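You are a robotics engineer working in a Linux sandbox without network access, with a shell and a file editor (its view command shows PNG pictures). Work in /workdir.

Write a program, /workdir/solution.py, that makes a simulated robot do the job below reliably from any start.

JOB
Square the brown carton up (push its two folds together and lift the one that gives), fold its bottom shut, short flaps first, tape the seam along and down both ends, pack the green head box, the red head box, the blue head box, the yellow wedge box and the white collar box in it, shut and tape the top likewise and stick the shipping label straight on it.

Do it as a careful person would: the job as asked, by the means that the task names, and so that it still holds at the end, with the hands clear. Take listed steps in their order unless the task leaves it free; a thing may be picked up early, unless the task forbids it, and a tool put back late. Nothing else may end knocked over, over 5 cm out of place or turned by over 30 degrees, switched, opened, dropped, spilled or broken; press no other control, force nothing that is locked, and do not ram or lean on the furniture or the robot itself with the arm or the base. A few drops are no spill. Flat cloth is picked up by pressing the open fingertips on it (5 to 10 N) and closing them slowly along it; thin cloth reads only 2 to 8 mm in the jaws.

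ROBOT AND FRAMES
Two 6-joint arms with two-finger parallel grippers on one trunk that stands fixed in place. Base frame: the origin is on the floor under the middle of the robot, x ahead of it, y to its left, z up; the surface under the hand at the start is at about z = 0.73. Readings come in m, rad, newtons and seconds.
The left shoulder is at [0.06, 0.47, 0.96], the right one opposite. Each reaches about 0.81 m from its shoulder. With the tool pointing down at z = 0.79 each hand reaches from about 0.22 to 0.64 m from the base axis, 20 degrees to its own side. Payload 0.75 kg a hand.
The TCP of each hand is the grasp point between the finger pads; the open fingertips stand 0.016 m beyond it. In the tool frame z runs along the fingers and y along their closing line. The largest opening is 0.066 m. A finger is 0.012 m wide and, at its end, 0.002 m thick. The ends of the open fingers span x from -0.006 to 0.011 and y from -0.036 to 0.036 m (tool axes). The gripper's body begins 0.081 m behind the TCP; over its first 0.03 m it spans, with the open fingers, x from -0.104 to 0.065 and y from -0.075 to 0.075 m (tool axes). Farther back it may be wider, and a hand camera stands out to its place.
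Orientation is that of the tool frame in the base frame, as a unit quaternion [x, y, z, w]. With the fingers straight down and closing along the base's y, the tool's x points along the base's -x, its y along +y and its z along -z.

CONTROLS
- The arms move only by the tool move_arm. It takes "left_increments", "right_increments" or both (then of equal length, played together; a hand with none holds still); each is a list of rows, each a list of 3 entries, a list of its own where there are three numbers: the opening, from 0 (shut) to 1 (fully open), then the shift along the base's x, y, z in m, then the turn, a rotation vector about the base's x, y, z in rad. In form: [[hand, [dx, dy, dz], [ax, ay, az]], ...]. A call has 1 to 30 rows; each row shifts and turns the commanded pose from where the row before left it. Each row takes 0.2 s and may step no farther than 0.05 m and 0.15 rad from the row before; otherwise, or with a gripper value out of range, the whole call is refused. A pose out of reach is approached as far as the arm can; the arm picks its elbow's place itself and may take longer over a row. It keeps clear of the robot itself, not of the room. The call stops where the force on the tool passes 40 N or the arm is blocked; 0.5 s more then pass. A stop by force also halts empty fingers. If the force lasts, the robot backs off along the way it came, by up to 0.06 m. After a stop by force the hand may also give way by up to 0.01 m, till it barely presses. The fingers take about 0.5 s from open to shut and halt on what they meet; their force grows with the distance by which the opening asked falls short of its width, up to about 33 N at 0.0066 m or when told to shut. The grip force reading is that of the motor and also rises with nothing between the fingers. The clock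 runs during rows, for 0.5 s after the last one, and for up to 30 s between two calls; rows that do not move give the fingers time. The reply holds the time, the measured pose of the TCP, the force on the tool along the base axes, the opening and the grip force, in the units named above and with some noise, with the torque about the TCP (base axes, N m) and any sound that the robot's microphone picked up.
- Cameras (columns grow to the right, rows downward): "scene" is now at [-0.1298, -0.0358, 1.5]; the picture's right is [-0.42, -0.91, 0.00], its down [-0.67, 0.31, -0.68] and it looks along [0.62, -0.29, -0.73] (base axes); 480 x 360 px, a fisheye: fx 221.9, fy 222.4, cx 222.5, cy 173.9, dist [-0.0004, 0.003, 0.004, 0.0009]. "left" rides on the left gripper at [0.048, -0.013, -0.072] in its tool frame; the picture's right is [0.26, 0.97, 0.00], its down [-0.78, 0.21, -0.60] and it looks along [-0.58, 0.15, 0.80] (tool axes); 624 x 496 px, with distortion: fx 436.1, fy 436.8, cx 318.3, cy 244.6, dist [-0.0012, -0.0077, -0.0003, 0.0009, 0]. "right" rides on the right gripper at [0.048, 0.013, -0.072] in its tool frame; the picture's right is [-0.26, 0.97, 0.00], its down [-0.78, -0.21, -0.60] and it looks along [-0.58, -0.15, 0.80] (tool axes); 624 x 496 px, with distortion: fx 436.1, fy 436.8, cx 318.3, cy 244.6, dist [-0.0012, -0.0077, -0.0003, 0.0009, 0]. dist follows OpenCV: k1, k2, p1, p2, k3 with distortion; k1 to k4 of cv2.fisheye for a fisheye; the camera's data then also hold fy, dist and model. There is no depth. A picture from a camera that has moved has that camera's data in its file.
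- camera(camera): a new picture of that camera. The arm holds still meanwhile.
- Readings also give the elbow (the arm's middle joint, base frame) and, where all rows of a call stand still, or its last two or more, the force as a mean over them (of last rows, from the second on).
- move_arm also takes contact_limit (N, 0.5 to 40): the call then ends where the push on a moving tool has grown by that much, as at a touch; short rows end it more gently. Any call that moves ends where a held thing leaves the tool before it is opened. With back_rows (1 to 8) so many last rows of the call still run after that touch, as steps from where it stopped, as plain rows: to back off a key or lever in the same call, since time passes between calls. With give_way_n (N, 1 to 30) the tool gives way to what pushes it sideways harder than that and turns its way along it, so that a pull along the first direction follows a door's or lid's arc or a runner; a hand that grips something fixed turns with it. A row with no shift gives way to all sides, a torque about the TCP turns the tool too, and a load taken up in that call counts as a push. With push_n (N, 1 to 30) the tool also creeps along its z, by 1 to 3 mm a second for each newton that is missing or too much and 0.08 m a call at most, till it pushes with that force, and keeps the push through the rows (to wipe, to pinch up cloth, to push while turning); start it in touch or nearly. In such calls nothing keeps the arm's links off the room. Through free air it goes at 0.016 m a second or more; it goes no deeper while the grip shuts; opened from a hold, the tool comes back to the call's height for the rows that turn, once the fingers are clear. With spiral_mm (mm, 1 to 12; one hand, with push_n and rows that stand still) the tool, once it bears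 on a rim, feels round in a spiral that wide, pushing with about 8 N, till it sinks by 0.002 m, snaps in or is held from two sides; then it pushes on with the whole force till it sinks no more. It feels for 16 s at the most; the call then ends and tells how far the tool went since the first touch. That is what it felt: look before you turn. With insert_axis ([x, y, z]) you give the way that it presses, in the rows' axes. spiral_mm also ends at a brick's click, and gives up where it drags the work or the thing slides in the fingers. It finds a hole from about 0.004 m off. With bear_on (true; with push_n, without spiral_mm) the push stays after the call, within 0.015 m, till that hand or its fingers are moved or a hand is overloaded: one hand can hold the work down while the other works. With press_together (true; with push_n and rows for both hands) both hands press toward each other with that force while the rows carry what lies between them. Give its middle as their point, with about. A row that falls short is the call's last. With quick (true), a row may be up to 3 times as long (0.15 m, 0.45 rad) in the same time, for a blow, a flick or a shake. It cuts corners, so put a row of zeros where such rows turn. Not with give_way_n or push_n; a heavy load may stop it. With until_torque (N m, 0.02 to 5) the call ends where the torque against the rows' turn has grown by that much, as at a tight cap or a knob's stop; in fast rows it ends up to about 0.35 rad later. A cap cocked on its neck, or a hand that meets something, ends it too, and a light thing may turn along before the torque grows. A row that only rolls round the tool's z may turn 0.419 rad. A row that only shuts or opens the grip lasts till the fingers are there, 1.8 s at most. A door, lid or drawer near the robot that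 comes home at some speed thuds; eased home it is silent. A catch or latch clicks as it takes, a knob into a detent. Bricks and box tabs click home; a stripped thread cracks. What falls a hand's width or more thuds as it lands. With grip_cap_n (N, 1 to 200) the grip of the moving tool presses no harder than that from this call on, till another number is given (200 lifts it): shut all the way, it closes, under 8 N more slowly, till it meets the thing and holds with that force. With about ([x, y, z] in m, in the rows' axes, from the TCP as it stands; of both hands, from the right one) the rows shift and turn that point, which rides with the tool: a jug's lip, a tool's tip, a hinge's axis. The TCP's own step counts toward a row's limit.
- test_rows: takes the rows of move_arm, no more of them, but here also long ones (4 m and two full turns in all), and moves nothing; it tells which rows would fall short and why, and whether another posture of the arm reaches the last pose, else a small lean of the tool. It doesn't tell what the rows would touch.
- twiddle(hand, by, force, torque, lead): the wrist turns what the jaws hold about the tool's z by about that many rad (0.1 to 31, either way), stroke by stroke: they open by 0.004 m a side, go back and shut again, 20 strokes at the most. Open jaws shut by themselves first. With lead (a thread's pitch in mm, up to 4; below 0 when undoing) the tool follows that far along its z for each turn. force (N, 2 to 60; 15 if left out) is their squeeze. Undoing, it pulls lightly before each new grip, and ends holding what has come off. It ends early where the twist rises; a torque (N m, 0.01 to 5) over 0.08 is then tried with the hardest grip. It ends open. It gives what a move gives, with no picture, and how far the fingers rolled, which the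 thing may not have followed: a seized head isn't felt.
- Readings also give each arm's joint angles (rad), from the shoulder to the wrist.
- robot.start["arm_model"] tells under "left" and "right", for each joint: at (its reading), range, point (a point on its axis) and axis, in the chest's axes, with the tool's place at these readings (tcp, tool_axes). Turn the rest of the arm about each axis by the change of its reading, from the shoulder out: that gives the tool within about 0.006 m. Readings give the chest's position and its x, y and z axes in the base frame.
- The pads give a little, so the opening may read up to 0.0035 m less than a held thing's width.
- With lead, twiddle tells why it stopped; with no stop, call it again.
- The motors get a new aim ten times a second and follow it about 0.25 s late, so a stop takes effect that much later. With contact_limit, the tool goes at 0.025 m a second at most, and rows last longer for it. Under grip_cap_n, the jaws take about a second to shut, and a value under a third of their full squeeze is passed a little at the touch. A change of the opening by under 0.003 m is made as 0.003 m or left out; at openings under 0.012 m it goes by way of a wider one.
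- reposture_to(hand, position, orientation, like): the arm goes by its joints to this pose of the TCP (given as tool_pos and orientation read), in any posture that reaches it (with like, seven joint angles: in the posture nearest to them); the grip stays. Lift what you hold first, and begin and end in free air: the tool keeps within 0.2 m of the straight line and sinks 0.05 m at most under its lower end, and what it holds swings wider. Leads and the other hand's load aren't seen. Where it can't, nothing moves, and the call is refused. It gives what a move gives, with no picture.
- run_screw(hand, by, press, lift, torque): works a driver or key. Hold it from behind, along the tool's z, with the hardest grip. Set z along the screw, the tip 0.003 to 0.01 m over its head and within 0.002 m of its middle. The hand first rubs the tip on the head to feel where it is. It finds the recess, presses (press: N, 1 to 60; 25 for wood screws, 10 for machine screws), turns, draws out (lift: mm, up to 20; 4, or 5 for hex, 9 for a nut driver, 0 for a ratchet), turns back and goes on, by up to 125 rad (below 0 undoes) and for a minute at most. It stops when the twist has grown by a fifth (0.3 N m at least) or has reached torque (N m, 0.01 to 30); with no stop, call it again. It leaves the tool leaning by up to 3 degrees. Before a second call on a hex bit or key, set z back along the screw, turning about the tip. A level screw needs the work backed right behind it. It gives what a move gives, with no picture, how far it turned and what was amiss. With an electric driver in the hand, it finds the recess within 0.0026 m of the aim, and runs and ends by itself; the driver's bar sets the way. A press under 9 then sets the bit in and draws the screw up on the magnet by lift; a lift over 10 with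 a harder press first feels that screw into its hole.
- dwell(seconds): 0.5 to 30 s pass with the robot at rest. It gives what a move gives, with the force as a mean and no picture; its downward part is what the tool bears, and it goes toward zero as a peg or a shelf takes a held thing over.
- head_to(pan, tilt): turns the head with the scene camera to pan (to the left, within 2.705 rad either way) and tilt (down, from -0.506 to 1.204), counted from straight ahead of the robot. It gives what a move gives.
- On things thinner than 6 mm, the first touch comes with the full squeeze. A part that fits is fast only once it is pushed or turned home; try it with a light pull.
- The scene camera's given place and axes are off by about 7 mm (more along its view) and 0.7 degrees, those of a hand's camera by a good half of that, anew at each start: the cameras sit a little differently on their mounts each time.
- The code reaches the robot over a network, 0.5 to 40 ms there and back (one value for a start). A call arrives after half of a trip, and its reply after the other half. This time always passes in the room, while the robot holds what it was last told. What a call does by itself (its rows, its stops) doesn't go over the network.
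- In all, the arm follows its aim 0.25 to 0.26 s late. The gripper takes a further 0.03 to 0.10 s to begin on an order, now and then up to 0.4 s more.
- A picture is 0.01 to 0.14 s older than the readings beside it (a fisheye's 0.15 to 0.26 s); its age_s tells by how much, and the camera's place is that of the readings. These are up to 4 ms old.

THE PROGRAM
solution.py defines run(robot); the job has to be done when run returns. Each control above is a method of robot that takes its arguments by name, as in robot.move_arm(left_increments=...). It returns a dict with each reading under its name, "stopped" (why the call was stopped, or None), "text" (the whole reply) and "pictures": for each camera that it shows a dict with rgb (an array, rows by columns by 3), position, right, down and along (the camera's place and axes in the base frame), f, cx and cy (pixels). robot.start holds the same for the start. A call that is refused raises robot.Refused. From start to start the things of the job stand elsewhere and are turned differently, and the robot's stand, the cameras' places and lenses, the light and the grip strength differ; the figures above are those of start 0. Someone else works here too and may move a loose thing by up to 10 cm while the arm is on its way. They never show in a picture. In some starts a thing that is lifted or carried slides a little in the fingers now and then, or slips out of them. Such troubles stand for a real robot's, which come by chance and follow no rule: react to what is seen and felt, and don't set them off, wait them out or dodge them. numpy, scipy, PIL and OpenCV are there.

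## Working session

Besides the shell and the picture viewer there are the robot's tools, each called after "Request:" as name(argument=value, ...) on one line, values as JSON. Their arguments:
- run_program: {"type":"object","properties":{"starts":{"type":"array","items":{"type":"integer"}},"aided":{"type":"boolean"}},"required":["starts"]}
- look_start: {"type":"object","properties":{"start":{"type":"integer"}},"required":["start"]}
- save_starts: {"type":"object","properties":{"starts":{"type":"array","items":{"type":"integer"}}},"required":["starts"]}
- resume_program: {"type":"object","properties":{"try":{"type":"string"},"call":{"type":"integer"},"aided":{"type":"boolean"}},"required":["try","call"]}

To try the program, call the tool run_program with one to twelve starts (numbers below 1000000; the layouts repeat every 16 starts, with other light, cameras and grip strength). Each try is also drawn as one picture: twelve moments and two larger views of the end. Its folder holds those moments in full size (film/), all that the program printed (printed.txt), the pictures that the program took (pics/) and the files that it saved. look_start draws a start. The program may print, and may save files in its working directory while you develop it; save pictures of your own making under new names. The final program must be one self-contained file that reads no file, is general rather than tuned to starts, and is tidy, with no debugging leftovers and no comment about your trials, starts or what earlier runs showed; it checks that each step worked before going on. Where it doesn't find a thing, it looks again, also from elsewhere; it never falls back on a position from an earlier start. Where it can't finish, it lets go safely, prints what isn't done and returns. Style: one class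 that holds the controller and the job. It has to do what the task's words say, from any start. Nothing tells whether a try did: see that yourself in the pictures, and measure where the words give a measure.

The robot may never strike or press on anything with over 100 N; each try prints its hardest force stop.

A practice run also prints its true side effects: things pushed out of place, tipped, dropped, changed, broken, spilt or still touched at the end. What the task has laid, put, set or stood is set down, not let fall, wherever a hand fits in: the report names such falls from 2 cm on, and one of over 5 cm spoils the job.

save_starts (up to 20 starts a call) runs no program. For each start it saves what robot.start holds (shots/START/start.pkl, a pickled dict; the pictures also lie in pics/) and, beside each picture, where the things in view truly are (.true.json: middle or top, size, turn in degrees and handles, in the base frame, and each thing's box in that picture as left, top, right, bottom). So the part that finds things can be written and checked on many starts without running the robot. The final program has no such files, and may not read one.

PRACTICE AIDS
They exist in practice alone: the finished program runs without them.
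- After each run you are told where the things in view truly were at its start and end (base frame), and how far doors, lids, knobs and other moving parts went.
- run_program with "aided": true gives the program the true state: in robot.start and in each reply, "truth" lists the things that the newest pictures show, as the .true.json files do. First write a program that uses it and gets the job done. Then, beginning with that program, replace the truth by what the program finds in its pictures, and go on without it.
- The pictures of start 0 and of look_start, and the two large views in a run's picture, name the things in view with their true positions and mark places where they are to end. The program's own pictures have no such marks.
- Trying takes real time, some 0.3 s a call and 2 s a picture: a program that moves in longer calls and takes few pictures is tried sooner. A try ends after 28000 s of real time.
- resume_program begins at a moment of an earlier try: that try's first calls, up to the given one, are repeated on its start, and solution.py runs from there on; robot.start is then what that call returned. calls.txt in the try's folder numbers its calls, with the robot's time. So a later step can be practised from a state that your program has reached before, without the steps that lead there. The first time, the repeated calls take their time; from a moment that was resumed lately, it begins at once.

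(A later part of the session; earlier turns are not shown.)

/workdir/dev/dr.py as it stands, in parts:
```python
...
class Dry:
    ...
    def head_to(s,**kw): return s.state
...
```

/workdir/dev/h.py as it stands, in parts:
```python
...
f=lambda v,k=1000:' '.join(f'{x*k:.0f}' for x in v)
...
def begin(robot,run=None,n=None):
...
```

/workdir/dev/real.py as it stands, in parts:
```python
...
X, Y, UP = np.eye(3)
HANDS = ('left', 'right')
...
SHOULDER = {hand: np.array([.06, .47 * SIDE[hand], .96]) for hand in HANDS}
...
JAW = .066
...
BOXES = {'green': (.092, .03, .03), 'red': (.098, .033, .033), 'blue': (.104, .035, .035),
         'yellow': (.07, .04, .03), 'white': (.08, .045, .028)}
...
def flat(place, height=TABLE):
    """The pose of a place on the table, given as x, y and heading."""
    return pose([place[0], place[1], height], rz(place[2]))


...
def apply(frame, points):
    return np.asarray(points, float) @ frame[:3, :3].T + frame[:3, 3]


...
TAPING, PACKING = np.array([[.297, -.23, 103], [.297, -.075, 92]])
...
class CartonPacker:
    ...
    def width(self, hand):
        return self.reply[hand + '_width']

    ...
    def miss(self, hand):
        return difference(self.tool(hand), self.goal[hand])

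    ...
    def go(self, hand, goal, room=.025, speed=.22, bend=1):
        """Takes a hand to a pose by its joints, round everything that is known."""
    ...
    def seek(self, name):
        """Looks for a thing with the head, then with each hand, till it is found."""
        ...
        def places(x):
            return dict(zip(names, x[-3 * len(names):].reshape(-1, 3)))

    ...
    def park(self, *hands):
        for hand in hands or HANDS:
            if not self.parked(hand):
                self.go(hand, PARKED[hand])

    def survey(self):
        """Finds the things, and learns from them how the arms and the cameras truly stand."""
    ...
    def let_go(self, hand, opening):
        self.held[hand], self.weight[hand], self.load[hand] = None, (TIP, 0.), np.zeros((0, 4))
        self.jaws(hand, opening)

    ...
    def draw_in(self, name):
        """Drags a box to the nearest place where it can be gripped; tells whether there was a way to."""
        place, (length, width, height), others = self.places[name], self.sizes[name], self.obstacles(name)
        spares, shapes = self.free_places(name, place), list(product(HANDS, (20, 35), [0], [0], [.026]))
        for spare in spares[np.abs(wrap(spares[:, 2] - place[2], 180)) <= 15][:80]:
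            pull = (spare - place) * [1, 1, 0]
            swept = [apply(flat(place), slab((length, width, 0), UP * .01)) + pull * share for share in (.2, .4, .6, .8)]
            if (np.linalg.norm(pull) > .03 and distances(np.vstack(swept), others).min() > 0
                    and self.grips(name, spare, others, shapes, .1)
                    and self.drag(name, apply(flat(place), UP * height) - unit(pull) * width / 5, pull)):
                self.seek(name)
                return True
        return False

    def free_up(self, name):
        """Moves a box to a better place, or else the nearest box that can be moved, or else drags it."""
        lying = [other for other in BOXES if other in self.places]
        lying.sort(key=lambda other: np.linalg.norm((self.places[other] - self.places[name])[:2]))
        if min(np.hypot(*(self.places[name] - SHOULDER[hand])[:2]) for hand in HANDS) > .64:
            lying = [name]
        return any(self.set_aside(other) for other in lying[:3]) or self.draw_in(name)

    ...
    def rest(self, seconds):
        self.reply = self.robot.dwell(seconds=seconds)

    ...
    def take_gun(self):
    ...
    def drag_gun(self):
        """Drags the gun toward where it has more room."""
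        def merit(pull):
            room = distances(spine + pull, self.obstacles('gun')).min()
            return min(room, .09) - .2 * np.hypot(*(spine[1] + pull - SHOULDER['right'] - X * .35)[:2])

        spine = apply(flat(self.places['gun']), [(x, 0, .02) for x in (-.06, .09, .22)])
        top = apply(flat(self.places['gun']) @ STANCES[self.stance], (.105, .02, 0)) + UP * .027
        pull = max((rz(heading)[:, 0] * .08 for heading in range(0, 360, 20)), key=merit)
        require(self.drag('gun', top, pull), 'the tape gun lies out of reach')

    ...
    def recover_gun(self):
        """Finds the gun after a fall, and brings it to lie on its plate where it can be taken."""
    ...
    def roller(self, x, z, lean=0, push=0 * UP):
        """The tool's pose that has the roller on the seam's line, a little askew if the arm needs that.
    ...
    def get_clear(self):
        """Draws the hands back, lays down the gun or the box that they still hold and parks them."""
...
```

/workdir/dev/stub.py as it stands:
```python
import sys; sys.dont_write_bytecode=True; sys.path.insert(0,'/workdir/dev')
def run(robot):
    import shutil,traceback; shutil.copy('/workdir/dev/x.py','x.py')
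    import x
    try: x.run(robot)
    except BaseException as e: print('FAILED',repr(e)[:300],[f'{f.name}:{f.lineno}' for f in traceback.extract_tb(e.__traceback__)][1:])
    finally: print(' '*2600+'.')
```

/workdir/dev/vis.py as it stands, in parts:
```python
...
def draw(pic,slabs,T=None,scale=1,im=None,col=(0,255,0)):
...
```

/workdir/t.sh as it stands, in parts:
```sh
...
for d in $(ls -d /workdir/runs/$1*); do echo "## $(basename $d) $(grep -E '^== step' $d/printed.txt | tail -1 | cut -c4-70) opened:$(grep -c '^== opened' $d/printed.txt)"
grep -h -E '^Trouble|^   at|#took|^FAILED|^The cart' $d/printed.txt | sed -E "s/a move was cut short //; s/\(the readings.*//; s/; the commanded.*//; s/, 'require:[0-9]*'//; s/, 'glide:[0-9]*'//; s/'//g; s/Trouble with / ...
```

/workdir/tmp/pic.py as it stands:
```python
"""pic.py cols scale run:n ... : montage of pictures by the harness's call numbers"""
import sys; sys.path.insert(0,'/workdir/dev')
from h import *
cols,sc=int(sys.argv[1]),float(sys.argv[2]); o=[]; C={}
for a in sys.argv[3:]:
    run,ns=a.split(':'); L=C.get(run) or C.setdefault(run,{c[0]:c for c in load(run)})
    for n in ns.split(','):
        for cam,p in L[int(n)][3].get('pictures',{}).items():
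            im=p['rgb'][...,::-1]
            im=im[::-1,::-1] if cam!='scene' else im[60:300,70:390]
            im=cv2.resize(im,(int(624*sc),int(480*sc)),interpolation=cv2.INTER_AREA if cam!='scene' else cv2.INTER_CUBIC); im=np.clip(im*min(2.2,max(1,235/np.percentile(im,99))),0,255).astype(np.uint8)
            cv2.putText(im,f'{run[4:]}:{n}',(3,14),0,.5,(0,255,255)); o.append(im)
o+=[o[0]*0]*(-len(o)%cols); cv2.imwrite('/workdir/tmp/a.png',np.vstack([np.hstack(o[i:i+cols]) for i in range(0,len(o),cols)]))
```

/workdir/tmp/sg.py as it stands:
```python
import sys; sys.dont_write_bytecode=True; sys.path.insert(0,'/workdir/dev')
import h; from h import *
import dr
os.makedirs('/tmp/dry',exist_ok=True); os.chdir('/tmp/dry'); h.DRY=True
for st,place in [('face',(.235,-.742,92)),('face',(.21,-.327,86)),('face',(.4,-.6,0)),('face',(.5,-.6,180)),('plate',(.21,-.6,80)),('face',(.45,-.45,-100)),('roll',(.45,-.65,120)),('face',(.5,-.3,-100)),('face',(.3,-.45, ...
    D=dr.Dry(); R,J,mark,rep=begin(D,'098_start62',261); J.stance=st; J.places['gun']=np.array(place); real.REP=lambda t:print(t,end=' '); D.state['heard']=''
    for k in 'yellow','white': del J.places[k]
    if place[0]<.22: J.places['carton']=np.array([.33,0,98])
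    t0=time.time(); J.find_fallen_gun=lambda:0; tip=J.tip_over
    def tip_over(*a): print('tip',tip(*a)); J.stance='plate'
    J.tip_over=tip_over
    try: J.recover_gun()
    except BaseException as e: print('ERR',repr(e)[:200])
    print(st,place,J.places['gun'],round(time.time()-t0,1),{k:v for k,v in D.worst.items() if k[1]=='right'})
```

```bash
cd /workdir; sed -i "s/except BaseException as e: print('ERR',repr(e)\[:200\])/except BaseException as e: print('ERR',repr(e)[:200],[f'{f.name}:{f.lineno}' for f in traceback.extract_tb(e.__traceback__)])/" tmp/sg.py; python3 tmp/sg.py | grep ERR; grep -n "def drag\|def draw" dev/real.py
```

```text
ERR AttributeError("'str' object has no attribute 'items'") ['<module>:12', 'recover_gun:1931', 'drag_gun:1895', 'drag:1359']
ERR AttributeError("'str' object has no attribute 'items'") ['<module>:12', 'recover_gun:1931', 'drag_gun:1895', 'drag:1359']
1293:    def drag(self, name, top, pull):
1312:    def draw_in(self, name):
1348:    def dragging(hand, point, start, end):
1358:    def drag(self, points, start, end):
1886:    def drag_gun(self):
```

```bash
cd /workdir; sed -i 's/def drag(self, name, top, pull)/def draw(self, name, top, pull)/; s/self\.drag(name, apply/self.draw(name, apply/; s/"""Drags a box to the nearest/"""Draws a box to the nearest/; s/or else drags it\./or else draws it in./' src/60_boxes.py; sed -i "s/self\.drag('gun'/self.draw('gun'/; s/drag_gun/draw_gun/g; s/\"\"\"Drags the gun/\"\"\"Draws the gun/" src/80_tape.py; ./mk.sh; grep -o "def [a-z_]*" dev/real.py | sort | uniq -d | tr '\n' ' '; python3 tmp/sg.py | grep -E "ERR|dragged"; cp dev/x.py dev/x_whole.py; cat > dev/x.py <<'E'
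from h import *
import h
def gun(R):
    t=R.T().get('red tape gun'); return t and f"true h({f(t['handles'][0])}) c({f(t['centre'])}) yaw{t['yaw']:.0f} tilt{t['tilt']}"
def run(robot):
    R,J,mark,rep=begin(robot); J.survey(); mark('survey')
    rnd=np.random.default_rng(int(robot.start['left_tool_pos'][0]*1e4)); sp=J.spot_fallen_gun
    def spot(v):
        ok=sp(v); print(R.n,'spot',ok,J.stance,ok and (J.places['gun']*[1e3,1e3,1]).round(),gun(R)); return ok
    J.spot_fallen_gun=spot; real.REP=lambda t='':print(R.n,t,*[f"{h[0]} e({f(-J.miss(h)[:3])}) F({f(J.reply[h+'_wrist_force'],1)}) w{J.width(h)*1000:.0f}" for h in HANDS],gun(R))
    try:
        far=lambda k:min(np.hypot(*(J.places[k]-SHOULDER[h])[:2]) for h in HANDS)
        k=max((k for k in BOXES if J.places[k][1]>-.08),key=lambda k:J.places[k][0]); p=J.places[k]
        pull=np.array([.665-p[0],0,0]); print('push',k,p,J.draw(k,apply(flat(p),UP*J.sizes[k][2]),pull)); J.park(); J.seek(k); print('far',far(k),J.places[k],J.draw_in(k),J.places[k]); J.park(); mark('drawn')
    except Exception as e: print('Trouble',e); real.TRACE(e); J.get_clear()
    for k in range(3):
        try:
            J.take_gun()
            keep=J.places['carton'],J.lying; J.places['carton'],J.lying=TAPING-[0,.06,0],False; J.lower[:]=0 if k!=1 else 90
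            T=J.roller(-.155-rnd.random()*.08,.045+rnd.random()*.03,-8+rnd.normal()*12); J.places['carton'],J.lying=keep; J.lower[:]=0
            J.go('right',T); J.let_go('right',JAW); J.rest(2); mark('dropped')
            J.get_clear(); J.recover_gun(); mark('recovered')
        except Exception as e:
            print('Trouble',e); real.TRACE(e)
            try: J.get_clear(); J.recover_gun()
            except Exception as e: print('Trouble',e); real.TRACE(e); break
    J.park(); R.head_to(pan=2.5,tilt=-.4)
E
cp dev/stub.py solution.py
```

```text
def comfort def finger def free def model def poses on dragged #shift [ 0.27 -0.55 90.  ] [-0.26  0.02 -0.97]
on dragged #shift [ 0.27 -0.7  30.  ] [ 0. -0. -1.]
```

Request:
run_program(starts=[0,1,2,3,4,5], aided=true)

```text
start 0: the program ran to its end; ended at 161 s after 67 calls; force stops 2, the hardest at 40 N; side effects: none; picture: runs/102_start0/film.png
truly, at the start (base frame, m): brown carton middle [0.355, -0.14, 0.732], turned -90.0 degrees; green head box middle [0.464, 0.138, 0.745], turned -101.0 degrees; brown carton inside top [0.313, -0.14, 0.808], turned -90.0 degrees; red head box middle [0.269, 0.167, 0.746], turned -108.0 degrees; blue head box middle [0.437, 0.229, 0.747], turned -171.0 degrees; yellow wedge box middle [0.625, 0.069, 0.745], turned 177.0 degrees; white collar box middle [0.55, 0.196, 0.744], turned 10.0 degrees; shipping label middle [0.585, -0.045, 0.805], turned -90.0 degrees; brown carton left wall middle [0.355, -0.105, 0.738], turned to 2.0 degrees (shut 90.0, open 0.0); brown carton left bottom flap middle [0.273, -0.105, 0.738], turned to 0.0 degrees (shut 90.0, open 0.0); brown carton front bottom flap middle [0.269, -0.14, 0.732], turned to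 0.0 degrees (shut 90.0, open 0.0); brown carton left top flap middle [0.437, -0.105, 0.738], turned to 0.0 degrees (shut 90.0, open 0.0); brown carton back bottom flap middle [0.269, -0.29, 0.741], turned to 0.0 degrees (shut 90.0, open 0.0); brown carton back wall middle [0.355, -0.29, 0.741], turned to 178.0 degrees (shut 90.0, open 0.0); brown carton front top flap middle [0.441, -0.14, 0.732], turned to 0.0 degrees (shut 90.0, open 0.0); brown carton back top flap middle [0.441, -0.29, 0.741], turned to 0.0 degrees (shut 90.0, open 0.0)
truly, at the end (base frame, m): brown carton middle [0.355, -0.14, 0.732], turned -90.0 degrees; green head box middle [0.464, 0.138, 0.745], turned -101.0 degrees; brown carton inside top [0.313, -0.14, 0.808], turned -90.0 degrees; red head box middle [0.269, 0.167, 0.746], turned -108.0 degrees; blue head box middle [0.437, 0.229, 0.747], turned -171.0 degrees; yellow wedge box middle [0.667, 0.065, 0.745], turned 177.0 degrees; shipping label middle [0.585, -0.045, 0.805], turned -90.0 degrees; red tape gun middle [0.396, -0.778, 0.757], turned 172.0 degrees
truly, parts that move: brown carton left wall turns from 90 (shut) to 0 (open) degrees: 2 at the start, 2 to 2 on the way, 2 at the end; brown carton left bottom flap turns from 90 (shut) to 0 (open) degrees: 0 at the start, 0 to 0 on the way, 0 at the end; brown carton front bottom flap turns from 90 (shut) to 0 (open) degrees: 0 at the start, 0 to 0 on the way, 0 at the end; brown carton left top flap turns from 90 (shut) to 0 (open) degrees: 0 at the start, 0 to 0 on the way, 0 at the end; brown carton back bottom flap turns from 90 (shut) to 0 (open) degrees: 0 at the start, 0 to 0 on the way, 0 at the end; brown carton back wall turns from 90 (shut) to 0 (open) degrees: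 178 at the start, 178 to 178 on the way, 178 at the end; brown carton front top flap turns from 90 (shut) to 0 (open) degrees: 0 at the start, 0 to 0 on the way, 0 at the end; brown carton back top flap turns from 90 (shut) to 0 (open) degrees: 0 at the start, 0 to 0 on the way, 0 at the end
                                                                                                                                                                                                                                                                                                                                                                                                                                                                                                                                                                                                                                                                                                                                                                                                                                                                                                                                                                                                                                                                                                                                                                                                                                                                                                                                                                                                                                                                                                                                                                                                                                                                                                                                                                                                                                                                                                                                                                                                                                                                                                                                                                                          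                                                                                                                                                                                                                                                                                                                                                                                                        .

start 1: the program ran to its end; ended at 222 s after 90 calls; force stops 2, the hardest at 40 N; side effects: none; picture: runs/102_start1/film.png
truly, at the start (base frame, m): brown carton middle [0.399, -0.112, 0.732], turned -81.0 degrees; green head box middle [0.565, 0.11, 0.745], turned -137.0 degrees; brown carton inside top [0.357, -0.118, 0.808], turned -81.0 degrees; red head box middle [0.257, 0.096, 0.746], turned 177.0 degrees; blue head box middle [0.283, 0.256, 0.747], turned -116.0 degrees; yellow wedge box middle [0.432, 0.091, 0.745], turned -81.0 degrees; white collar box middle [0.49, 0.265, 0.744], turned -105.0 degrees; shipping label middle [0.575, -0.041, 0.805], turned -110.0 degrees; brown carton back wall middle [0.423, -0.26, 0.741], turned to 178.0 degrees (shut 90.0, open 0.0); brown carton back bottom flap middle [0.338, -0.273, 0.741], turned to 0.0 degrees (shut 90.0, open 0.0); brown carton front bottom flap middle [0.314, -0.125, 0.732], turned to 0.0 degrees (shut 90.0, open 0.0); brown carton left wall middle [0.393, -0.077, 0.738], turned to 2.0 degrees (shut 90.0, open 0.0); brown carton left bottom flap middle [0.312, -0.09, 0.738], turned to 0.0 degrees (shut 90.0, open 0.0); brown carton back top flap middle [0.508, -0.246, 0.741], turned to 0.0 degrees (shut 90.0, open 0.0); brown carton front top flap middle [0.484, -0.098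, 0.732], turned to 0.0 degrees (shut 90.0, open 0.0); brown carton left top flap middle [0.475, -0.064, 0.738], turned to 0.0 degrees (shut 90.0, open 0.0)
truly, at the end (base frame, m): brown carton middle [0.399, -0.112, 0.732], turned -81.0 degrees; green head box middle [0.58, 0.165, 0.745], turned -137.0 degrees; brown carton inside top [0.357, -0.118, 0.808], turned -81.0 degrees; red head box middle [0.257, 0.096, 0.746], turned 177.0 degrees; blue head box middle [0.283, 0.256, 0.747], turned -116.0 degrees; yellow wedge box middle [0.432, 0.091, 0.745], turned -81.0 degrees; white collar box middle [0.49, 0.265, 0.744], turned -105.0 degrees; shipping label middle [0.575, -0.041, 0.805], turned -110.0 degrees; red tape gun middle [0.307, -0.686, 0.757], turned 110.0 degrees
truly, parts that move: brown carton back wall turns from 90 (shut) to 0 (open) degrees: 178 at the start, 178 to 178 on the way, 178 at the end; brown carton back bottom flap turns from 90 (shut) to 0 (open) degrees: 0 at the start, 0 to 0 on the way, 0 at the end; brown carton front bottom flap turns from 90 (shut) to 0 (open) degrees: 0 at the start, 0 to 0 on the way, 0 at the end; brown carton left wall turns from 90 (shut) to 0 (open) degrees: 2 at the start, 2 to 2 on the way, 2 at the end; brown carton left bottom flap turns from 90 (shut) to 0 (open) degrees: 0 at the start, 0 to 0 on the way, 0 at the end; brown carton back top flap turns from 90 (shut) to 0 (open) degrees: 0 at the start, 0 to 0 on the way, 0 at the end; brown carton front top flap turns from 90 (shut) to 0 (open) degrees: 0 at the start, 0 to 0 on the way, 0 at the end; brown carton left top flap turns from 90 (shut) to 0 (open) degrees: 0 at the start, 0 to 0 on the way, 0 at the end
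                                                                                                                                                                                                                                                                                                                                                                                                                                                                                                                                                                                                                                                                                                                                                                                                                                                                                                                                                                                                                                                                                                                                                                                                                                                                                                                                                                                                                                                                                                                                                                                                                                                                                                                                                                                                                                                                                                                                                                                                                                                                                                                                                                                                                                                                                                                                                                                                                                                                                                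                                                                                                  .

start 2: the program ran to its end; ended at 235 s after 114 calls; force stops 3, the hardest at 55 N; side effects: none; picture: runs/102_start2/film.png
truly, at the start (base frame, m): green head box middle [0.277, -0.02, 0.745], turned -10.0 degrees; brown carton inside top [0.318, -0.19, 0.808], turned -106.0 degrees; red head box middle [0.249, 0.096, 0.746], turned 74.0 degrees; blue head box middle [0.425, 0.232, 0.747], turned 42.0 degrees; yellow wedge box middle [0.349, 0.128, 0.745], turned 24.0 degrees; white collar box middle [0.393, 0.036, 0.744], turned -47.0 degrees; shipping label middle [0.579, -0.057, 0.805], turned -120.0 degrees; brown carton left wall middle [0.368, -0.167, 0.738], turned to 2.0 degrees (shut 90.0, open 0.0); brown carton left top flap middle [0.448, -0.19, 0.738], turned to 0.0 degrees (shut 90.0, open 0.0); brown carton left bottom flap middle [0.289, -0.145, 0.738], turned to 0.0 degrees (shut 90.0, open 0.0); brown carton front top flap middle [0.442, -0.224, 0.732], turned to 0.0 degrees (shut 90.0, open 0.0); brown carton front bottom flap middle [0.276, -0.178, 0.732], turned to 0.0 degrees (shut 90.0, open 0.0); brown carton back wall middle [0.318, -0.345, 0.741], turned to 178.0 degrees (shut 90.0, open 0.0); brown carton back top flap middle [0.401, -0.369, 0.741], turned to 0.0 degrees (shut 90.0, open 0.0); brown carton back bottom flap middle [0.235, -0.322, 0.741], turned to 0.0 degrees (shut 90.0, open 0.0); label feeder middle [0.601, -0.071, 0.767], turned -120.0 degrees
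truly, at the end (base frame, m): brown carton middle [0.359, -0.199, 0.732], turned -106.0 degrees; green head box middle [0.277, -0.02, 0.745], turned -10.0 degrees; brown carton inside top [0.319, -0.187, 0.809], turned -106.0 degrees; red head box middle [0.249, 0.096, 0.746], turned 74.0 degrees; blue head box middle [0.459, 0.245, 0.747], turned 40.0 degrees; yellow wedge box middle [0.349, 0.128, 0.745], turned 24.0 degrees; white collar box middle [0.393, 0.036, 0.744], turned -47.0 degrees; shipping label middle [0.579, -0.057, 0.805], turned -120.0 degrees; red tape gun middle [0.366, -0.687, 0.779], turned 87.0 degrees
truly, parts that move: brown carton left wall turns from 90 (shut) to 0 (open) degrees: 2 at the start, 2 to 2 on the way, 2 at the end; brown carton left top flap turns from 90 (shut) to 0 (open) degrees: 0 at the start, 0 to 0 on the way, 0 at the end; brown carton left bottom flap turns from 90 (shut) to 0 (open) degrees: 0 at the start, 0 to 0 on the way, 0 at the end; brown carton front top flap turns from 90 (shut) to 0 (open) degrees: 0 at the start, 0 to 0 on the way, 0 at the end; brown carton front bottom flap turns from 90 (shut) to 0 (open) degrees: 0 at the start, 0 to 0 on the way, 0 at the end; brown carton back wall turns from 90 (shut) to 0 (open) degrees: 178 at the start, 178 to 178 on the way, 178 at the end; brown carton back top flap turns from 90 (shut) to 0 (open) degrees: 0 at the start, 0 to 0.4 on the way, 0.4 at the end; brown carton back bottom flap turns from 90 (shut) to 0 (open) degrees: 0 at the start, 0 to 0.4 on the way, 0.4 at the end
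                                                                                                                                                                                                                                                                                                                                                                                                                                                                                                                                                                                                                                                                                                                                                                                                                                                                                                                                                                                                                                                                                                                                                                                                                                                                                                                                                                                                                                                                                                                                                                                                                                                                                                                                                                                                                                                                                                                                                                                                                                                                                                                                                                                                                                                                                                                                                                                                                                                                                                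                                                                                                  .

start 3: the program ran to its end; ended at 276 s after 119 calls; force stops 0; side effects: none; picture: runs/102_start3/film.png
truly, at the start (base frame, m): brown carton middle [0.301, -0.178, 0.732], turned -97.0 degrees; green head box middle [0.254, 0.004, 0.745], turned 74.0 degrees; brown carton inside top [0.259, -0.173, 0.808], turned -97.0 degrees; red head box middle [0.273, 0.137, 0.746], turned 47.0 degrees; blue head box middle [0.414, 0.128, 0.747], turned 111.0 degrees; yellow wedge box middle [0.505, 0.055, 0.745], turned 75.0 degrees; white collar box middle [0.543, 0.177, 0.744], turned -119.0 degrees; shipping label middle [0.575, -0.07, 0.805], turned -121.0 degrees; brown carton back top flap middle [0.369, -0.337, 0.741], turned to 0.0 degrees (shut 90.0, open 0.0); brown carton front top flap middle [0.387, -0.188, 0.732], turned to 0.0 degrees (shut 90.0, open 0.0); brown carton back wall middle [0.283, -0.327, 0.741], turned to 178.0 degrees (shut 90.0, open 0.0); brown carton left top flap middle [0.387, -0.153, 0.738], turned to 0.0 degrees (shut 90.0, open 0.0); carton leaflet middle [0.734, -0.436, 0.863], turned -92.0 degrees; brown carton left wall middle [0.305, -0.143, 0.738], turned to 2.0 degrees (shut 90.0, open 0.0); label feeder middle [0.597, -0.084, 0.767], turned -121.0 degrees; brown carton back bottom flap middle [0.197, -0.317, 0.741], turned to 0.0 degrees (shut 90.0, open 0.0)
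truly, at the end (base frame, m): brown carton middle [0.325, -0.124, 0.752], turned -78.0 degrees; green head box middle [0.253, 0.008, 0.745], turned 73.0 degrees; red head box middle [0.273, 0.137, 0.746], turned 47.0 degrees; blue head box middle [0.414, 0.128, 0.747], turned 111.0 degrees; yellow wedge box middle [0.505, 0.055, 0.745], turned 75.0 degrees; white collar box middle [0.547, 0.215, 0.744], turned -119.0 degrees; shipping label middle [0.575, -0.07, 0.805], turned -121.0 degrees; red tape gun middle [0.307, -0.78, 0.757], turned 141.0 degrees
truly, parts that move: brown carton back top flap turns from 90 (shut) to 0 (open) degrees: 0 at the start, -0.5 to 0.5 on the way, -0.5 at the end; brown carton front top flap turns from 90 (shut) to 0 (open) degrees: 0 at the start, 0 to 0 on the way, -0 at the end; brown carton back wall turns from 90 (shut) to 0 (open) degrees: 178 at the start, 177.8 to 178 on the way, 177.8 at the end; brown carton left top flap turns from 90 (shut) to 0 (open) degrees: 0 at the start, 0 to 0.4 on the way, 0.4 at the end; brown carton left wall turns from 90 (shut) to 0 (open) degrees: 2 at the start, 2 to 2.2 on the way, 2.2 at the end; brown carton back bottom flap turns from 90 (shut) to 0 (open) degrees: 0 at the start, 0 to 0.3 on the way, 0.3 at the end; brown carton left bottom flap turns from 90 (shut) to 0 (open) degrees: 0 at the start, 0 to 0.4 on the way, 0.4 at the end; brown carton front bottom flap turns from 90 (shut) to 0 (open) degrees: 0 at the start, -0.2 to 0 on the way, -0.2 at the end
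                                                                                                                                                                                                                                                                                                                                                                                                                                                                                                                                                                                                                                                                                                                                                                                                                                                                                                                                                                                                                                                                                                                                                                                                                                                                                                                                                                                                                                                                                                                                                                                                                                                                                                                                                                                                                                                                                                                                                                                                                                                                                                                                                                                                                                                                                                                                                                                                                                                                                                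                                                                                                  .

start 4: the program ran to its end; ended at 373 s after 160 calls; force stops 0; side effects: none; picture: runs/102_start4/film.png
truly, at the start (base frame, m): brown carton middle [0.398, -0.289, 0.732], turned -117.0 degrees; green head box middle [0.53, 0.081, 0.745], turned -59.0 degrees; brown carton inside top [0.361, -0.27, 0.808], turned -117.0 degrees; red head box middle [0.414, 0.121, 0.746], turned -84.0 degrees; blue head box middle [0.274, -0.026, 0.747], turned 46.0 degrees; yellow wedge box middle [0.453, -0.068, 0.745], turned 75.0 degrees; white collar box middle [0.43, 0.236, 0.744], turned 114.0 degrees; shipping label middle [0.58, -0.177, 0.805], turned -99.0 degrees; brown carton left wall middle [0.414, -0.258, 0.738], turned to 2.0 degrees (shut 90.0, open 0.0); brown carton left bottom flap middle [0.341, -0.22, 0.738], turned to 0.0 degrees (shut 90.0, open 0.0); brown carton front bottom flap middle [0.321, -0.25, 0.732], turned to 0.0 degrees (shut 90.0, open 0.0); brown carton left top flap middle [0.487, -0.295, 0.738], turned to 0.0 degrees (shut 90.0, open 0.0); brown carton front top flap middle [0.475, -0.328, 0.732], turned to 0.0 degrees (shut 90.0, open 0.0); brown carton back wall middle [0.33, -0.422, 0.741], turned to 178.0 degrees (shut 90.0, open 0.0); brown carton back bottom flap middle [0.253, -0.383, 0.741], turned to 0.0 degrees (shut 90.0, open 0.0); brown carton back top flap middle [0.407, -0.462, 0.741], turned to 0.0 degrees (shut 90.0, open 0.0)
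truly, at the end (base frame, m): brown carton middle [0.402, -0.276, 0.732], turned -119.0 degrees; green head box middle [0.504, 0.05, 0.745], turned -54.0 degrees; brown carton inside top [0.366, -0.256, 0.808], turned -119.0 degrees; red head box middle [0.414, 0.121, 0.746], turned -84.0 degrees; blue head box middle [0.274, -0.026, 0.747], turned 46.0 degrees; yellow wedge box middle [0.453, -0.068, 0.745], turned 75.0 degrees; white collar box middle [0.43, 0.236, 0.744], turned 114.0 degrees; shipping label middle [0.58, -0.177, 0.805], turned -99.0 degrees; red tape gun middle [0.319, -0.83, 0.779], turned 44.0 degrees; brown carton back top flap middle [0.406, -0.449, 0.741], turned to 0.4 degrees (shut 90.0, open 0.0); brown carton back wall middle [0.33, -0.407, 0.741], turned to 178.0 degrees (shut 90.0, open 0.0)
truly, parts that move: brown carton left wall turns from 90 (shut) to 0 (open) degrees: 2 at the start, 2 to 2 on the way, 2 at the end; brown carton left bottom flap turns from 90 (shut) to 0 (open) degrees: 0 at the start, -0.1 to 0 on the way, -0.1 at the end; brown carton front bottom flap turns from 90 (shut) to 0 (open) degrees: 0 at the start, 0 to 0.2 on the way, 0.2 at the end; brown carton left top flap turns from 90 (shut) to 0 (open) degrees: 0 at the start, -0.6 to 0 on the way, -0.6 at the end; brown carton front top flap turns from 90 (shut) to 0 (open) degrees: 0 at the start, 0 to 1 on the way, 1 at the end; brown carton back wall turns from 90 (shut) to 0 (open) degrees: 178 at the start, 178 to 178 on the way, 178 at the end; brown carton back bottom flap turns from 90 (shut) to 0 (open) degrees: 0 at the start, 0 to 0.1 on the way, 0.1 at the end; brown carton back top flap turns from 90 (shut) to 0 (open) degrees: 0 at the start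, 0 to 0.4 on the way, 0.4 at the end
                                                                                                                                                                                                                                                                                                                                                                                                                                                                                                                                                                                                                                                                                                                                                                                                                                                                                                                                                                                                                                                                                                                                                                                                                                                                                                                                                                                                                                                                                                                                                                                                                                                                                                                                                                                                                                                                                                                                                                                                                                                                                                                                                                                                                                                                                                                                                                                                                                                          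                                                                                                                                        .

start 5: the program ran to its end; ended at 322 s after 162 calls; force stops 5, the hardest at 48 N; side effects: none; picture: runs/102_start5/film.png
truly, at the start (base frame, m): brown carton middle [0.325, -0.204, 0.732], turned -66.0 degrees; green head box middle [0.533, 0.154, 0.745], turned -99.0 degrees; brown carton inside top [0.286, -0.221, 0.808], turned -66.0 degrees; red head box middle [0.471, 0.058, 0.746], turned -2.0 degrees; blue head box middle [0.446, 0.26, 0.747], turned -57.0 degrees; yellow wedge box middle [0.343, 0.164, 0.745], turned 123.0 degrees; white collar box middle [0.334, 0.063, 0.744], turned 112.0 degrees; shipping label middle [0.587, -0.112, 0.805], turned -70.0 degrees; brown carton left wall middle [0.31, -0.172, 0.738], turned to 2.0 degrees (shut 90.0, open 0.0); brown carton left top flap middle [0.386, -0.138, 0.738], turned to 0.0 degrees (shut 90.0, open 0.0); brown carton front top flap middle [0.404, -0.168, 0.732], turned to 0.0 degrees (shut 90.0, open 0.0); brown carton left bottom flap middle [0.235, -0.205, 0.738], turned to 0.0 degrees (shut 90.0, open 0.0); brown carton back wall middle [0.386, -0.341, 0.741], turned to 178.0 degrees (shut 90.0, open 0.0); brown carton back top flap middle [0.465, -0.305, 0.741], turned to 0.0 degrees (shut 90.0, open 0.0); brown carton back bottom flap middle [0.307, -0.376, 0.741], turned to 0.0 degrees (shut 90.0, open 0.0); label feeder middle [0.611, -0.103, 0.767], turned -70.0 degrees
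truly, at the end (base frame, m): brown carton middle [0.325, -0.203, 0.732], turned -66.0 degrees; green head box middle [0.575, 0.158, 0.745], turned -98.0 degrees; red head box middle [0.471, 0.058, 0.746], turned -2.0 degrees; blue head box middle [0.446, 0.26, 0.747], turned -57.0 degrees; yellow wedge box middle [0.343, 0.164, 0.745], turned 123.0 degrees; white collar box middle [0.334, 0.063, 0.744], turned 112.0 degrees; shipping label middle [0.587, -0.112, 0.805], turned -70.0 degrees
truly, parts that move: brown carton left wall turns from 90 (shut) to 0 (open) degrees: 2 at the start, 2 to 2 on the way, 2 at the end; brown carton left top flap turns from 90 (shut) to 0 (open) degrees: 0 at the start, 0 to 0 on the way, 0 at the end; brown carton front top flap turns from 90 (shut) to 0 (open) degrees: 0 at the start, 0 to 0 on the way, 0 at the end; brown carton left bottom flap turns from 90 (shut) to 0 (open) degrees: 0 at the start, 0 to 0.4 on the way, 0.4 at the end; brown carton back wall turns from 90 (shut) to 0 (open) degrees: 178 at the start, 178 to 178 on the way, 178 at the end; brown carton back top flap turns from 90 (shut) to 0 (open) degrees: 0 at the start, 0 to 0 on the way, 0 at the end; brown carton back bottom flap turns from 90 (shut) to 0 (open) degrees: 0 at the start, 0 to 0.5 on the way, 0.5 at the end; brown carton front bottom flap turns from 90 (shut) to 0 (open) degrees: 0 at the start, 0 to 0 on the way, 0 at the end
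                                                                                                                                                                                                                                                                                                                                                                                                                                                                                                                                                                                                                                                                                                                                                                                                                                                                                                                                                                                                                                                                                                                                                                                                                                                                                                                                                                                                                                                                                                                                                                                                                                                                                                                                                                                                                                                                                                                                                                                                                                                                                                                                                                                                                                                                                                                                                                                                                                                                                                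                                                                                                  .
```

```bash
cd /workdir; for s in 0 1 2; do echo "#### $s"; grep -v -E "^#edge|^#gap|^#stance|^ *\.$|heard|^#fallen" runs/102_start$s/printed.txt | sed -E 's/np.float32//g; s/\(the readings.*//; s/l e\([^)]*\) F\([^)]*\) w66 //; s/ r e\([^)]*\) F\([^)]*\) w66//' | cut -c1-170 | head -34; done
```

```text
#### 0
    true(355 -63 732 h0 c90 t0) t[? ? ? ?] err(-0 -153 4 h90) est c2 [0 0 0 0]
29 refind carton scene True 355 -141 90 err 0,-1,-0
== survey @29 t=64.8 real=101
33 on l e(2 -0 6) F(-8 4 17) w0 true h(320 -584 759) c(409 -551 759) yaw10 tilt0
34 dragged l e(8 6 5) F(-5 1 11) w0 true h(320 -584 759) c(409 -551 759) yaw10 tilt0
push yellow [ 0.627  0.069 -1.297] True
far 0.731026333275594 [ 0.669  0.065 -1.269] False [ 0.669  0.065 -1.269]
== drawn @37 t=87.2 real=124
39 refind gun right True 318 -583 10 err -2,1,0
43 gripped l e(1 -1 0) F(2 -0 1) w0 r e(-1 -0 -1) F(1 1 4) w22 true h(320 -583 759) c(409 -551 759) yaw10 tilt0
45 swung l e(0 -1 0) F(2 0 0) w0 r e(-1 -1 -0) F(-0 1 -6) w22 true h(375 -574 877) c(453 -542 833) yaw10 tilt28
== dropped @49 t=112.3 real=162
53 spot True face [ 480. -811.  170.] true h(486 -808 751) c(396 -778 757) yaw172 tilt176
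55 spot True face [ 482. -804.  172.] true h(486 -808 751) c(396 -778 757) yaw172 tilt176
#shift [   0.52   -0.55 -120.  ] [ 0.34 -0.05 -0.94]
   [56] stopped: stopped in row 8 (right hand): the force on the tool passed its limit at 40 N 
Trouble the right hand was stopped on its way (stopped in row 8 (right hand): the force on the tool passed its limit at 40 N 
   at 56 ['recover_gun:1929', 'shift_gun:1903', 'go:872', 'send:892', 'require:596']
61 spot True face [ 480. -811.  170.] true h(486 -808 751) c(396 -778 757) yaw172 tilt176
63 spot True face [ 482. -804.  172.] true h(486 -808 751) c(396 -778 757) yaw172 tilt176
#shift [   0.52   -0.55 -120.  ] [ 0.34 -0.05 -0.94]
   [64] stopped: stopped in row 8 (right hand): the force on the tool passed its limit at 40 N 
Trouble the right hand was stopped on its way (stopped in row 8 (right hand): the force on the tool passed its limit at 40 N 
   at 64 ['recover_gun:1929', 'shift_gun:1903', 'go:872', 'send:892', 'require:596']
#### 1
    true(399 -35 732 h0 c90 t0) t[? ? ? ?] err(15 -151 4 h99) est c2 [0 0 0 0]
29 refind carton scene True 403 -112 99 err 4,0,-0
== survey @29 t=65.2 real=103
push green [ 0.57   0.11  43.465] False
37 on l e(-2 3 2) F(-3 2 16) w0 None
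38 dragged l e(3 8 2) F(4 -6 9) w0 true h(302 -529 759) c(395 -509 759) yaw2 tilt0
far 0.6248172362145711 [ 0.571  0.11  43.605] True [ 0.585  0.165 42.403]
== drawn @41 t=90.2 real=134
43 refind gun right True 302 -529 2 err 0,-0,-0
47 gripped l e(-1 -1 0) F(2 1 1) w0 r e(-2 0 -1) F(0 -0 3) w25 true h(302 -529 759) c(395 -509 759) yaw2 tilt0
49 swung l e(-2 -1 -0) F(1 1 0) w0 r e(0 -0 -1) F(-1 -1 -7) w22 true h(360 -527 875) c(436 -491 833) yaw14 tilt27
== dropped @53 t=114.9 real=172
57 spot True plate [ 377. -688.   62.] true h(376 -689 759) c(405 -598 759) yaw62 tilt0
59 spot True plate [ 375. -687.   62.] true h(376 -689 759) c(405 -598 759) yaw62 tilt0
== recovered @59 t=128.8 real=200
61 refind gun right True 375 -688 62 err -1,1,-0
65 gripped l e(-3 -0 0) F(1 0 0) w0 r e(1 1 -1) F(0 1 4) w22 true h(375 -688 759) c(404 -598 759) yaw62 tilt0
67 swung l e(-3 0 0) F(0 -1 -0) w0 r e(0 0 -1) F(-1 0 -6) w22 true h(402 -641 876) c(425 -559 835) yaw62 tilt26
== dropped @71 t=159.9 real=248
76 spot True face [ 321. -778.  110.] true h(323 -780 751) c(307 -686 757) yaw110 tilt176
78 spot True face [ 320. -777.  109.] true h(323 -780 751) c(307 -686 757) yaw110 tilt176
#shift [   0.47   -0.55 -150.  ] [-0.  0. -1.]
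   [79] stopped: stopped in row 23 (right hand): the force on the tool passed its limit at 40 N 
Trouble the right hand was stopped on its way (stopped in row 23 (right hand): the force on the tool passed its limit at 40 N 
   at 79 ['recover_gun:1929', 'shift_gun:1903', 'go:872', 'send:892', 'require:596']
84 spot True face [ 321. -778.  110.] true h(323 -780 751) c(307 -686 757) yaw110 tilt176
86 spot True face [ 319. -776.  109.] true h(323 -780 751) c(307 -686 757) yaw110 tilt176
#shift [   0.47   -0.55 -150.  ] [-0.  0. -1.]
   [87] stopped: stopped in row 23 (right hand): the force on the tool passed its limit at 40 N 
Trouble the right hand was stopped on its way (stopped in row 23 (right hand): the force on the tool passed its limit at 40 N 
   at 87 ['recover_gun:1929', 'shift_gun:1903', 'go:872', 'send:892', 'require:596']
#### 2
    true(359 -124 732 h0 c90 t0) t[? ? ? ?] err(-13 -141 4 h75) est c2 [0 0 0 0]
29 refind carton scene True 366 -193 75 err 7,8,1
== survey @29 t=64.9 real=102
push blue [ 0.427  0.244 43.538] False
35 on l e(-4 2 -0) F(-7 5 22) w0 true h(341 -662 759) c(420 -610 759) yaw22 tilt0
36 dragged l e(1 -0 -1) F(-6 -2 12) w0 true h(341 -662 759) c(420 -610 759) yaw22 tilt0
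far 0.4312243632697586 [ 0.427  0.244 43.447] True [ 0.462  0.257 41.487]
== drawn @39 t=85.3 real=124
41 refind gun right True 359 -649 24 err 18,13,2
45 gripped l e(-1 2 -0) F(2 -0 1) w0 r e(2 0 -0) F(1 -0 3) w22 true h(339 -658 759) c(420 -608 759) yaw22 tilt0
47 swung l e(-1 2 -0) F(1 0 0) w0 r e(3 -2 1) F(0 -1 -6) w22 true h(394 -641 880) c(464 -592 838) yaw23 tilt27
== dropped @51 t=111.0 real=165
55 spot True plate [ 416. -747.   96.] true h(403 -758 759) c(378 -666 759) yaw95 tilt0
57 spot True plate [ 422. -742.   96.] true h(403 -758 759) c(378 -666 759) yaw95 tilt0
== recovered @57 t=125.8 real=194
59 refind gun right True 417 -747 96 err 14,11,1
63 gripped l e(-2 2 -0) F(1 1 0) w0 r e(-1 2 -2) F(0 0 5) w22 true h(400 -758 759) c(376 -666 759) yaw94 tilt0
65 swung l e(-2 2 -0) F(0 -2 0) w0 r e(1 -2 -2) F(3 -2 -6) w22 true h(398 -706 876) c(373 -624 835) yaw96 tilt26
== dropped @70 t=159.7 real=246
74 spot True roll [ 390. -831.   96.] true h(376 -838 762) c(368 -745 779) yaw95 tilt90
76 spot True plate [ 402. -819.   78.] true h(376 -838 762) c(368 -745 779) yaw95 tilt90
== recovered @76 t=174.5 real=277
78 refind gun right True 400 -793 88 err 24,45,-7
80 refind gun right True 398 -794 86 err 22,44,-9
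   [84] stopped: stopped in row 5 (right hand): the force on the tool passed its limit at 53 N 
88 refind gun right True 390 -767 83 err 21,49,-9
90 refind gun right True 391 -776 82 err 22,40,-10
   [94] stopped: stopped in row 5 (right hand): the force on the tool passed its limit at 51 N 
98 refind gun right True 387 -754 81 err 23,44,-8
100 refind gun right True 387 -757 80 err 23,41,-9
   [104] stopped: stopped in row 5 (right hand): the force on the tool passed its limit at 55 N 
Trouble the tape gun could not be picked up
   at 105 ['take_gun:1817']
110 spot True roll [ 372. -773.   87.] true h(361 -781 762) c(366 -687 779) yaw87 tilt90
```

```bash
cd /workdir; g(){ grep -v -E "^#edge|^#gap|^#stance|^ *\.$|heard|^#fallen|gripped|swung|^    true|refind|survey|drawn" runs/102_start$1/printed.txt | sed -E 's/np.float32//g; s/\(the readings.*//; s/l e\([^)]*\) F\([^)]*\) w(66|0) r/r/; s/ r e\([^)]*\) F\([^)]*\) w66//; s/ c\([^)]*\)//; s/the force on the tool passed its limit//' | cut -c1-130; }; g 2 | tail -3; for s in 3 4 5; do echo "#### $s"; g $s | head -36; done; python3 tmp/pic.py 3 .6 102_start0:55 102_start1:78 102_start2:76,57 102_start0:53 102_start2:74
```

```text
   at 105 ['take_gun:1817']
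110 spot True roll [ 372. -773.   87.] true h(361 -781 762) yaw87 tilt90
112 spot True plate [ 383. -771.   73.] true h(361 -781 762) yaw87 tilt90
#### 3
34 on true h(347 -628 759) yaw-8 tilt0
35 dragged true h(347 -628 759) yaw-8 tilt0
push white [ 0.545  0.175 60.485] True
42 on true h(347 -628 759) yaw-8 tilt0
43 dragged true h(347 -628 759) yaw-8 tilt0
far 0.6769004824171022 [ 0.67   0.177 60.017] True [ 0.548  0.214 66.022]
== dropped @60 t=133.0 real=191
64 spot True plate [ 419. -755.   65.] true h(425 -757 759) yaw65 tilt0
66 spot True plate [ 416. -758.   64.] true h(425 -757 759) yaw65 tilt0
== recovered @66 t=148.3 real=221
== dropped @77 t=178.9 real=263
82 spot True roll [ 355. -829.  121.] true h(369 -852 751) yaw141 tilt176
84 spot False roll False true h(369 -852 751) yaw141 tilt176
86 spot False roll False true h(369 -852 751) yaw141 tilt176
89 spot True plate [203.  34. 233.] true h(369 -852 751) yaw141 tilt176
91 spot False plate False None
94 spot False plate False true h(369 -852 751) yaw141 tilt176
97 spot False plate False None
99 spot False plate False true h(369 -852 751) yaw141 tilt176
Trouble the tape gun is not to be seen
   at 99 ['recover_gun:1920', 'find_fallen_gun:1856']
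103 spot True roll [ 358. -833.  121.] true h(369 -852 751) yaw141 tilt176
105 spot False roll False true h(369 -852 751) yaw141 tilt176
107 spot False roll False true h(369 -852 751) yaw141 tilt176
110 spot False roll False true h(369 -852 751) yaw141 tilt176
112 spot False roll False true h(369 -852 751) yaw141 tilt176
115 spot False roll False None
117 spot False roll False true h(369 -852 751) yaw141 tilt176
Trouble the tape gun is not to be seen
   at 117 ['recover_gun:1920', 'find_fallen_gun:1856']
#### 4
push green [  0.526   0.082 120.76 ] False
35 on true h(360 -709 759) yaw22 tilt0
36 dragged true h(360 -709 759) yaw22 tilt0
far 0.6067231978465935 [  0.526   0.082 120.907] True [  0.5     0.05  126.218]
== dropped @54 t=116.5 real=175
59 spot True roll [ 330. -730.   85.] true h(341 -731 762) yaw85 tilt90
61 spot True roll [ 329. -730.   85.] true h(341 -731 762) yaw85 tilt90
65 spot True roll [ 351. -729.   70.] true h(363 -731 762) yaw71 tilt90
67 spot True roll [ 355. -726.   70.] true h(363 -731 762) yaw71 tilt90
71 spot True roll [ 383. -743.   58.] true h(394 -745 762) yaw59 tilt90
73 spot True roll [ 384. -745.   59.] true h(394 -745 762) yaw59 tilt90
77 spot True roll [ 400. -747.   44.] true h(410 -750 762) yaw44 tilt90
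79 spot True roll [ 403. -749.   44.] true h(410 -750 762) yaw44 tilt90
83 spot True roll [ 416. -758.   27.] true h(423 -761 762) yaw29 tilt90
85 spot True roll [ 415. -762.   28.] true h(423 -761 762) yaw29 tilt90
89 spot True roll [ 426. -773.   11.] true h(434 -774 762) yaw13 tilt90
91 spot True face [ 475. -766.   22.] true h(434 -774 762) yaw13 tilt90
96 on r e(-28 -13 -33) F(-6 2 20) w0 true h(419 -799 899) yaw18 tilt90
97 dragged r e(-23 -9 -32) F(5 -1 16) w0 true h(348 -770 899) yaw19 tilt90
Trouble the tape gun cannot be laid right
   at 98 ['recover_gun:1932']
102 spot False face False true h(343 -771 898) yaw20 tilt90
104 spot True roll [ 498. -824.  144.] true h(343 -771 898) yaw20 tilt90
106 spot True plate [ 325. -863.   42.] true h(343 -771 898) yaw20 tilt90
Trouble the tape gun is not to be seen
   at 125 ['take_gun:1795', 'seek:1034']
129 spot False plate False true h(251 -895 762) yaw44 tilt90
131 spot True roll [ 228. -753.  334.] true h(251 -895 762) yaw44 tilt90
133 spot True plate [ 381. -714.  240.] true h(251 -895 762) yaw44 tilt90
Trouble the tape gun is not to be seen
   at 150 ['take_gun:1795', 'seek:1034']
154 spot False plate False true h(251 -895 762) yaw44 tilt90
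156 spot True roll [ 239. -756.  332.] true h(251 -895 762) yaw44 tilt90
158 spot True plate [ 383. -717.  238.] true h(251 -895 762) yaw44 tilt90
#### 5
35 on true h(400 -650 759) yaw17 tilt0
36 dragged true h(400 -650 759) yaw17 tilt0
push green [ 0.536  0.156 80.623] True
42 on true h(400 -650 759) yaw17 tilt0
43 dragged true h(400 -650 759) yaw17 tilt0
far 0.687955514905235 [ 0.67   0.153 80.092] True [ 0.578  0.16  81.79 ]
== dropped @59 t=132.9 real=192
63 spot True roll [ 443. -779.  116.] true h(440 -780 762) yaw115 tilt90
65 spot True roll [ 438. -782.  114.] true h(440 -780 762) yaw115 tilt90
69 spot True roll [ 456. -770.   99.] true h(456 -770 762) yaw99 tilt90
71 spot True plate [ 457. -779.   85.] true h(456 -770 762) yaw99 tilt90
== recovered @71 t=170.3 real=257
   [79] stopped: stopped in row 5 (right hand):  at 46 N 
   [87] stopped: stopped in row 4 (right hand):  at 40 N 
   [97] stopped: stopped in row 1 (right hand):  at 45 N 
Trouble a move was cut short (stopped in row 1 (right hand):  at 45 N 
   at 97 ['take_gun:1801', 'settle:808', 'glide:797', 'require:596']
102 spot True roll [ 468. -726.   98.] true h(466 -726 762) yaw98 tilt90
104 spot True roll [ 464. -726.   98.] true h(466 -726 762) yaw98 tilt90
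108 spot True roll [ 482. -721.   82.] true h(483 -721 762) yaw84 tilt90
110 spot True plate [ 490. -714.   65.] true h(483 -721 762) yaw84 tilt90
   [118] stopped: stopped in row 5 (right hand):  at 44 N 
   [126] stopped: stopped in row 5 (right hand):  at 48 N 
Trouble the tape gun could not be picked up
   at 141 ['take_gun:1817']
145 spot False plate False true h(193 -615 1022) yaw-46 tilt82
147 spot True roller [ 247. -402.  270.] true h(217 -411 892) yaw-85 tilt86
149 spot False roller False true h(227 -302 770) yaw-87 tilt90
153 spot False roller False true h(227 -302 770) yaw-87 tilt90
155 spot False roller False true h(227 -302 770) yaw-87 tilt90
158 spot False roller False true h(227 -302 770) yaw-87 tilt90
160 spot False roller False true h(227 -302 770) yaw-87 tilt90
Trouble the tape gun is not to be seen
   at 160 ['recover_gun:1920', 'find_fallen_gun:1856']
```

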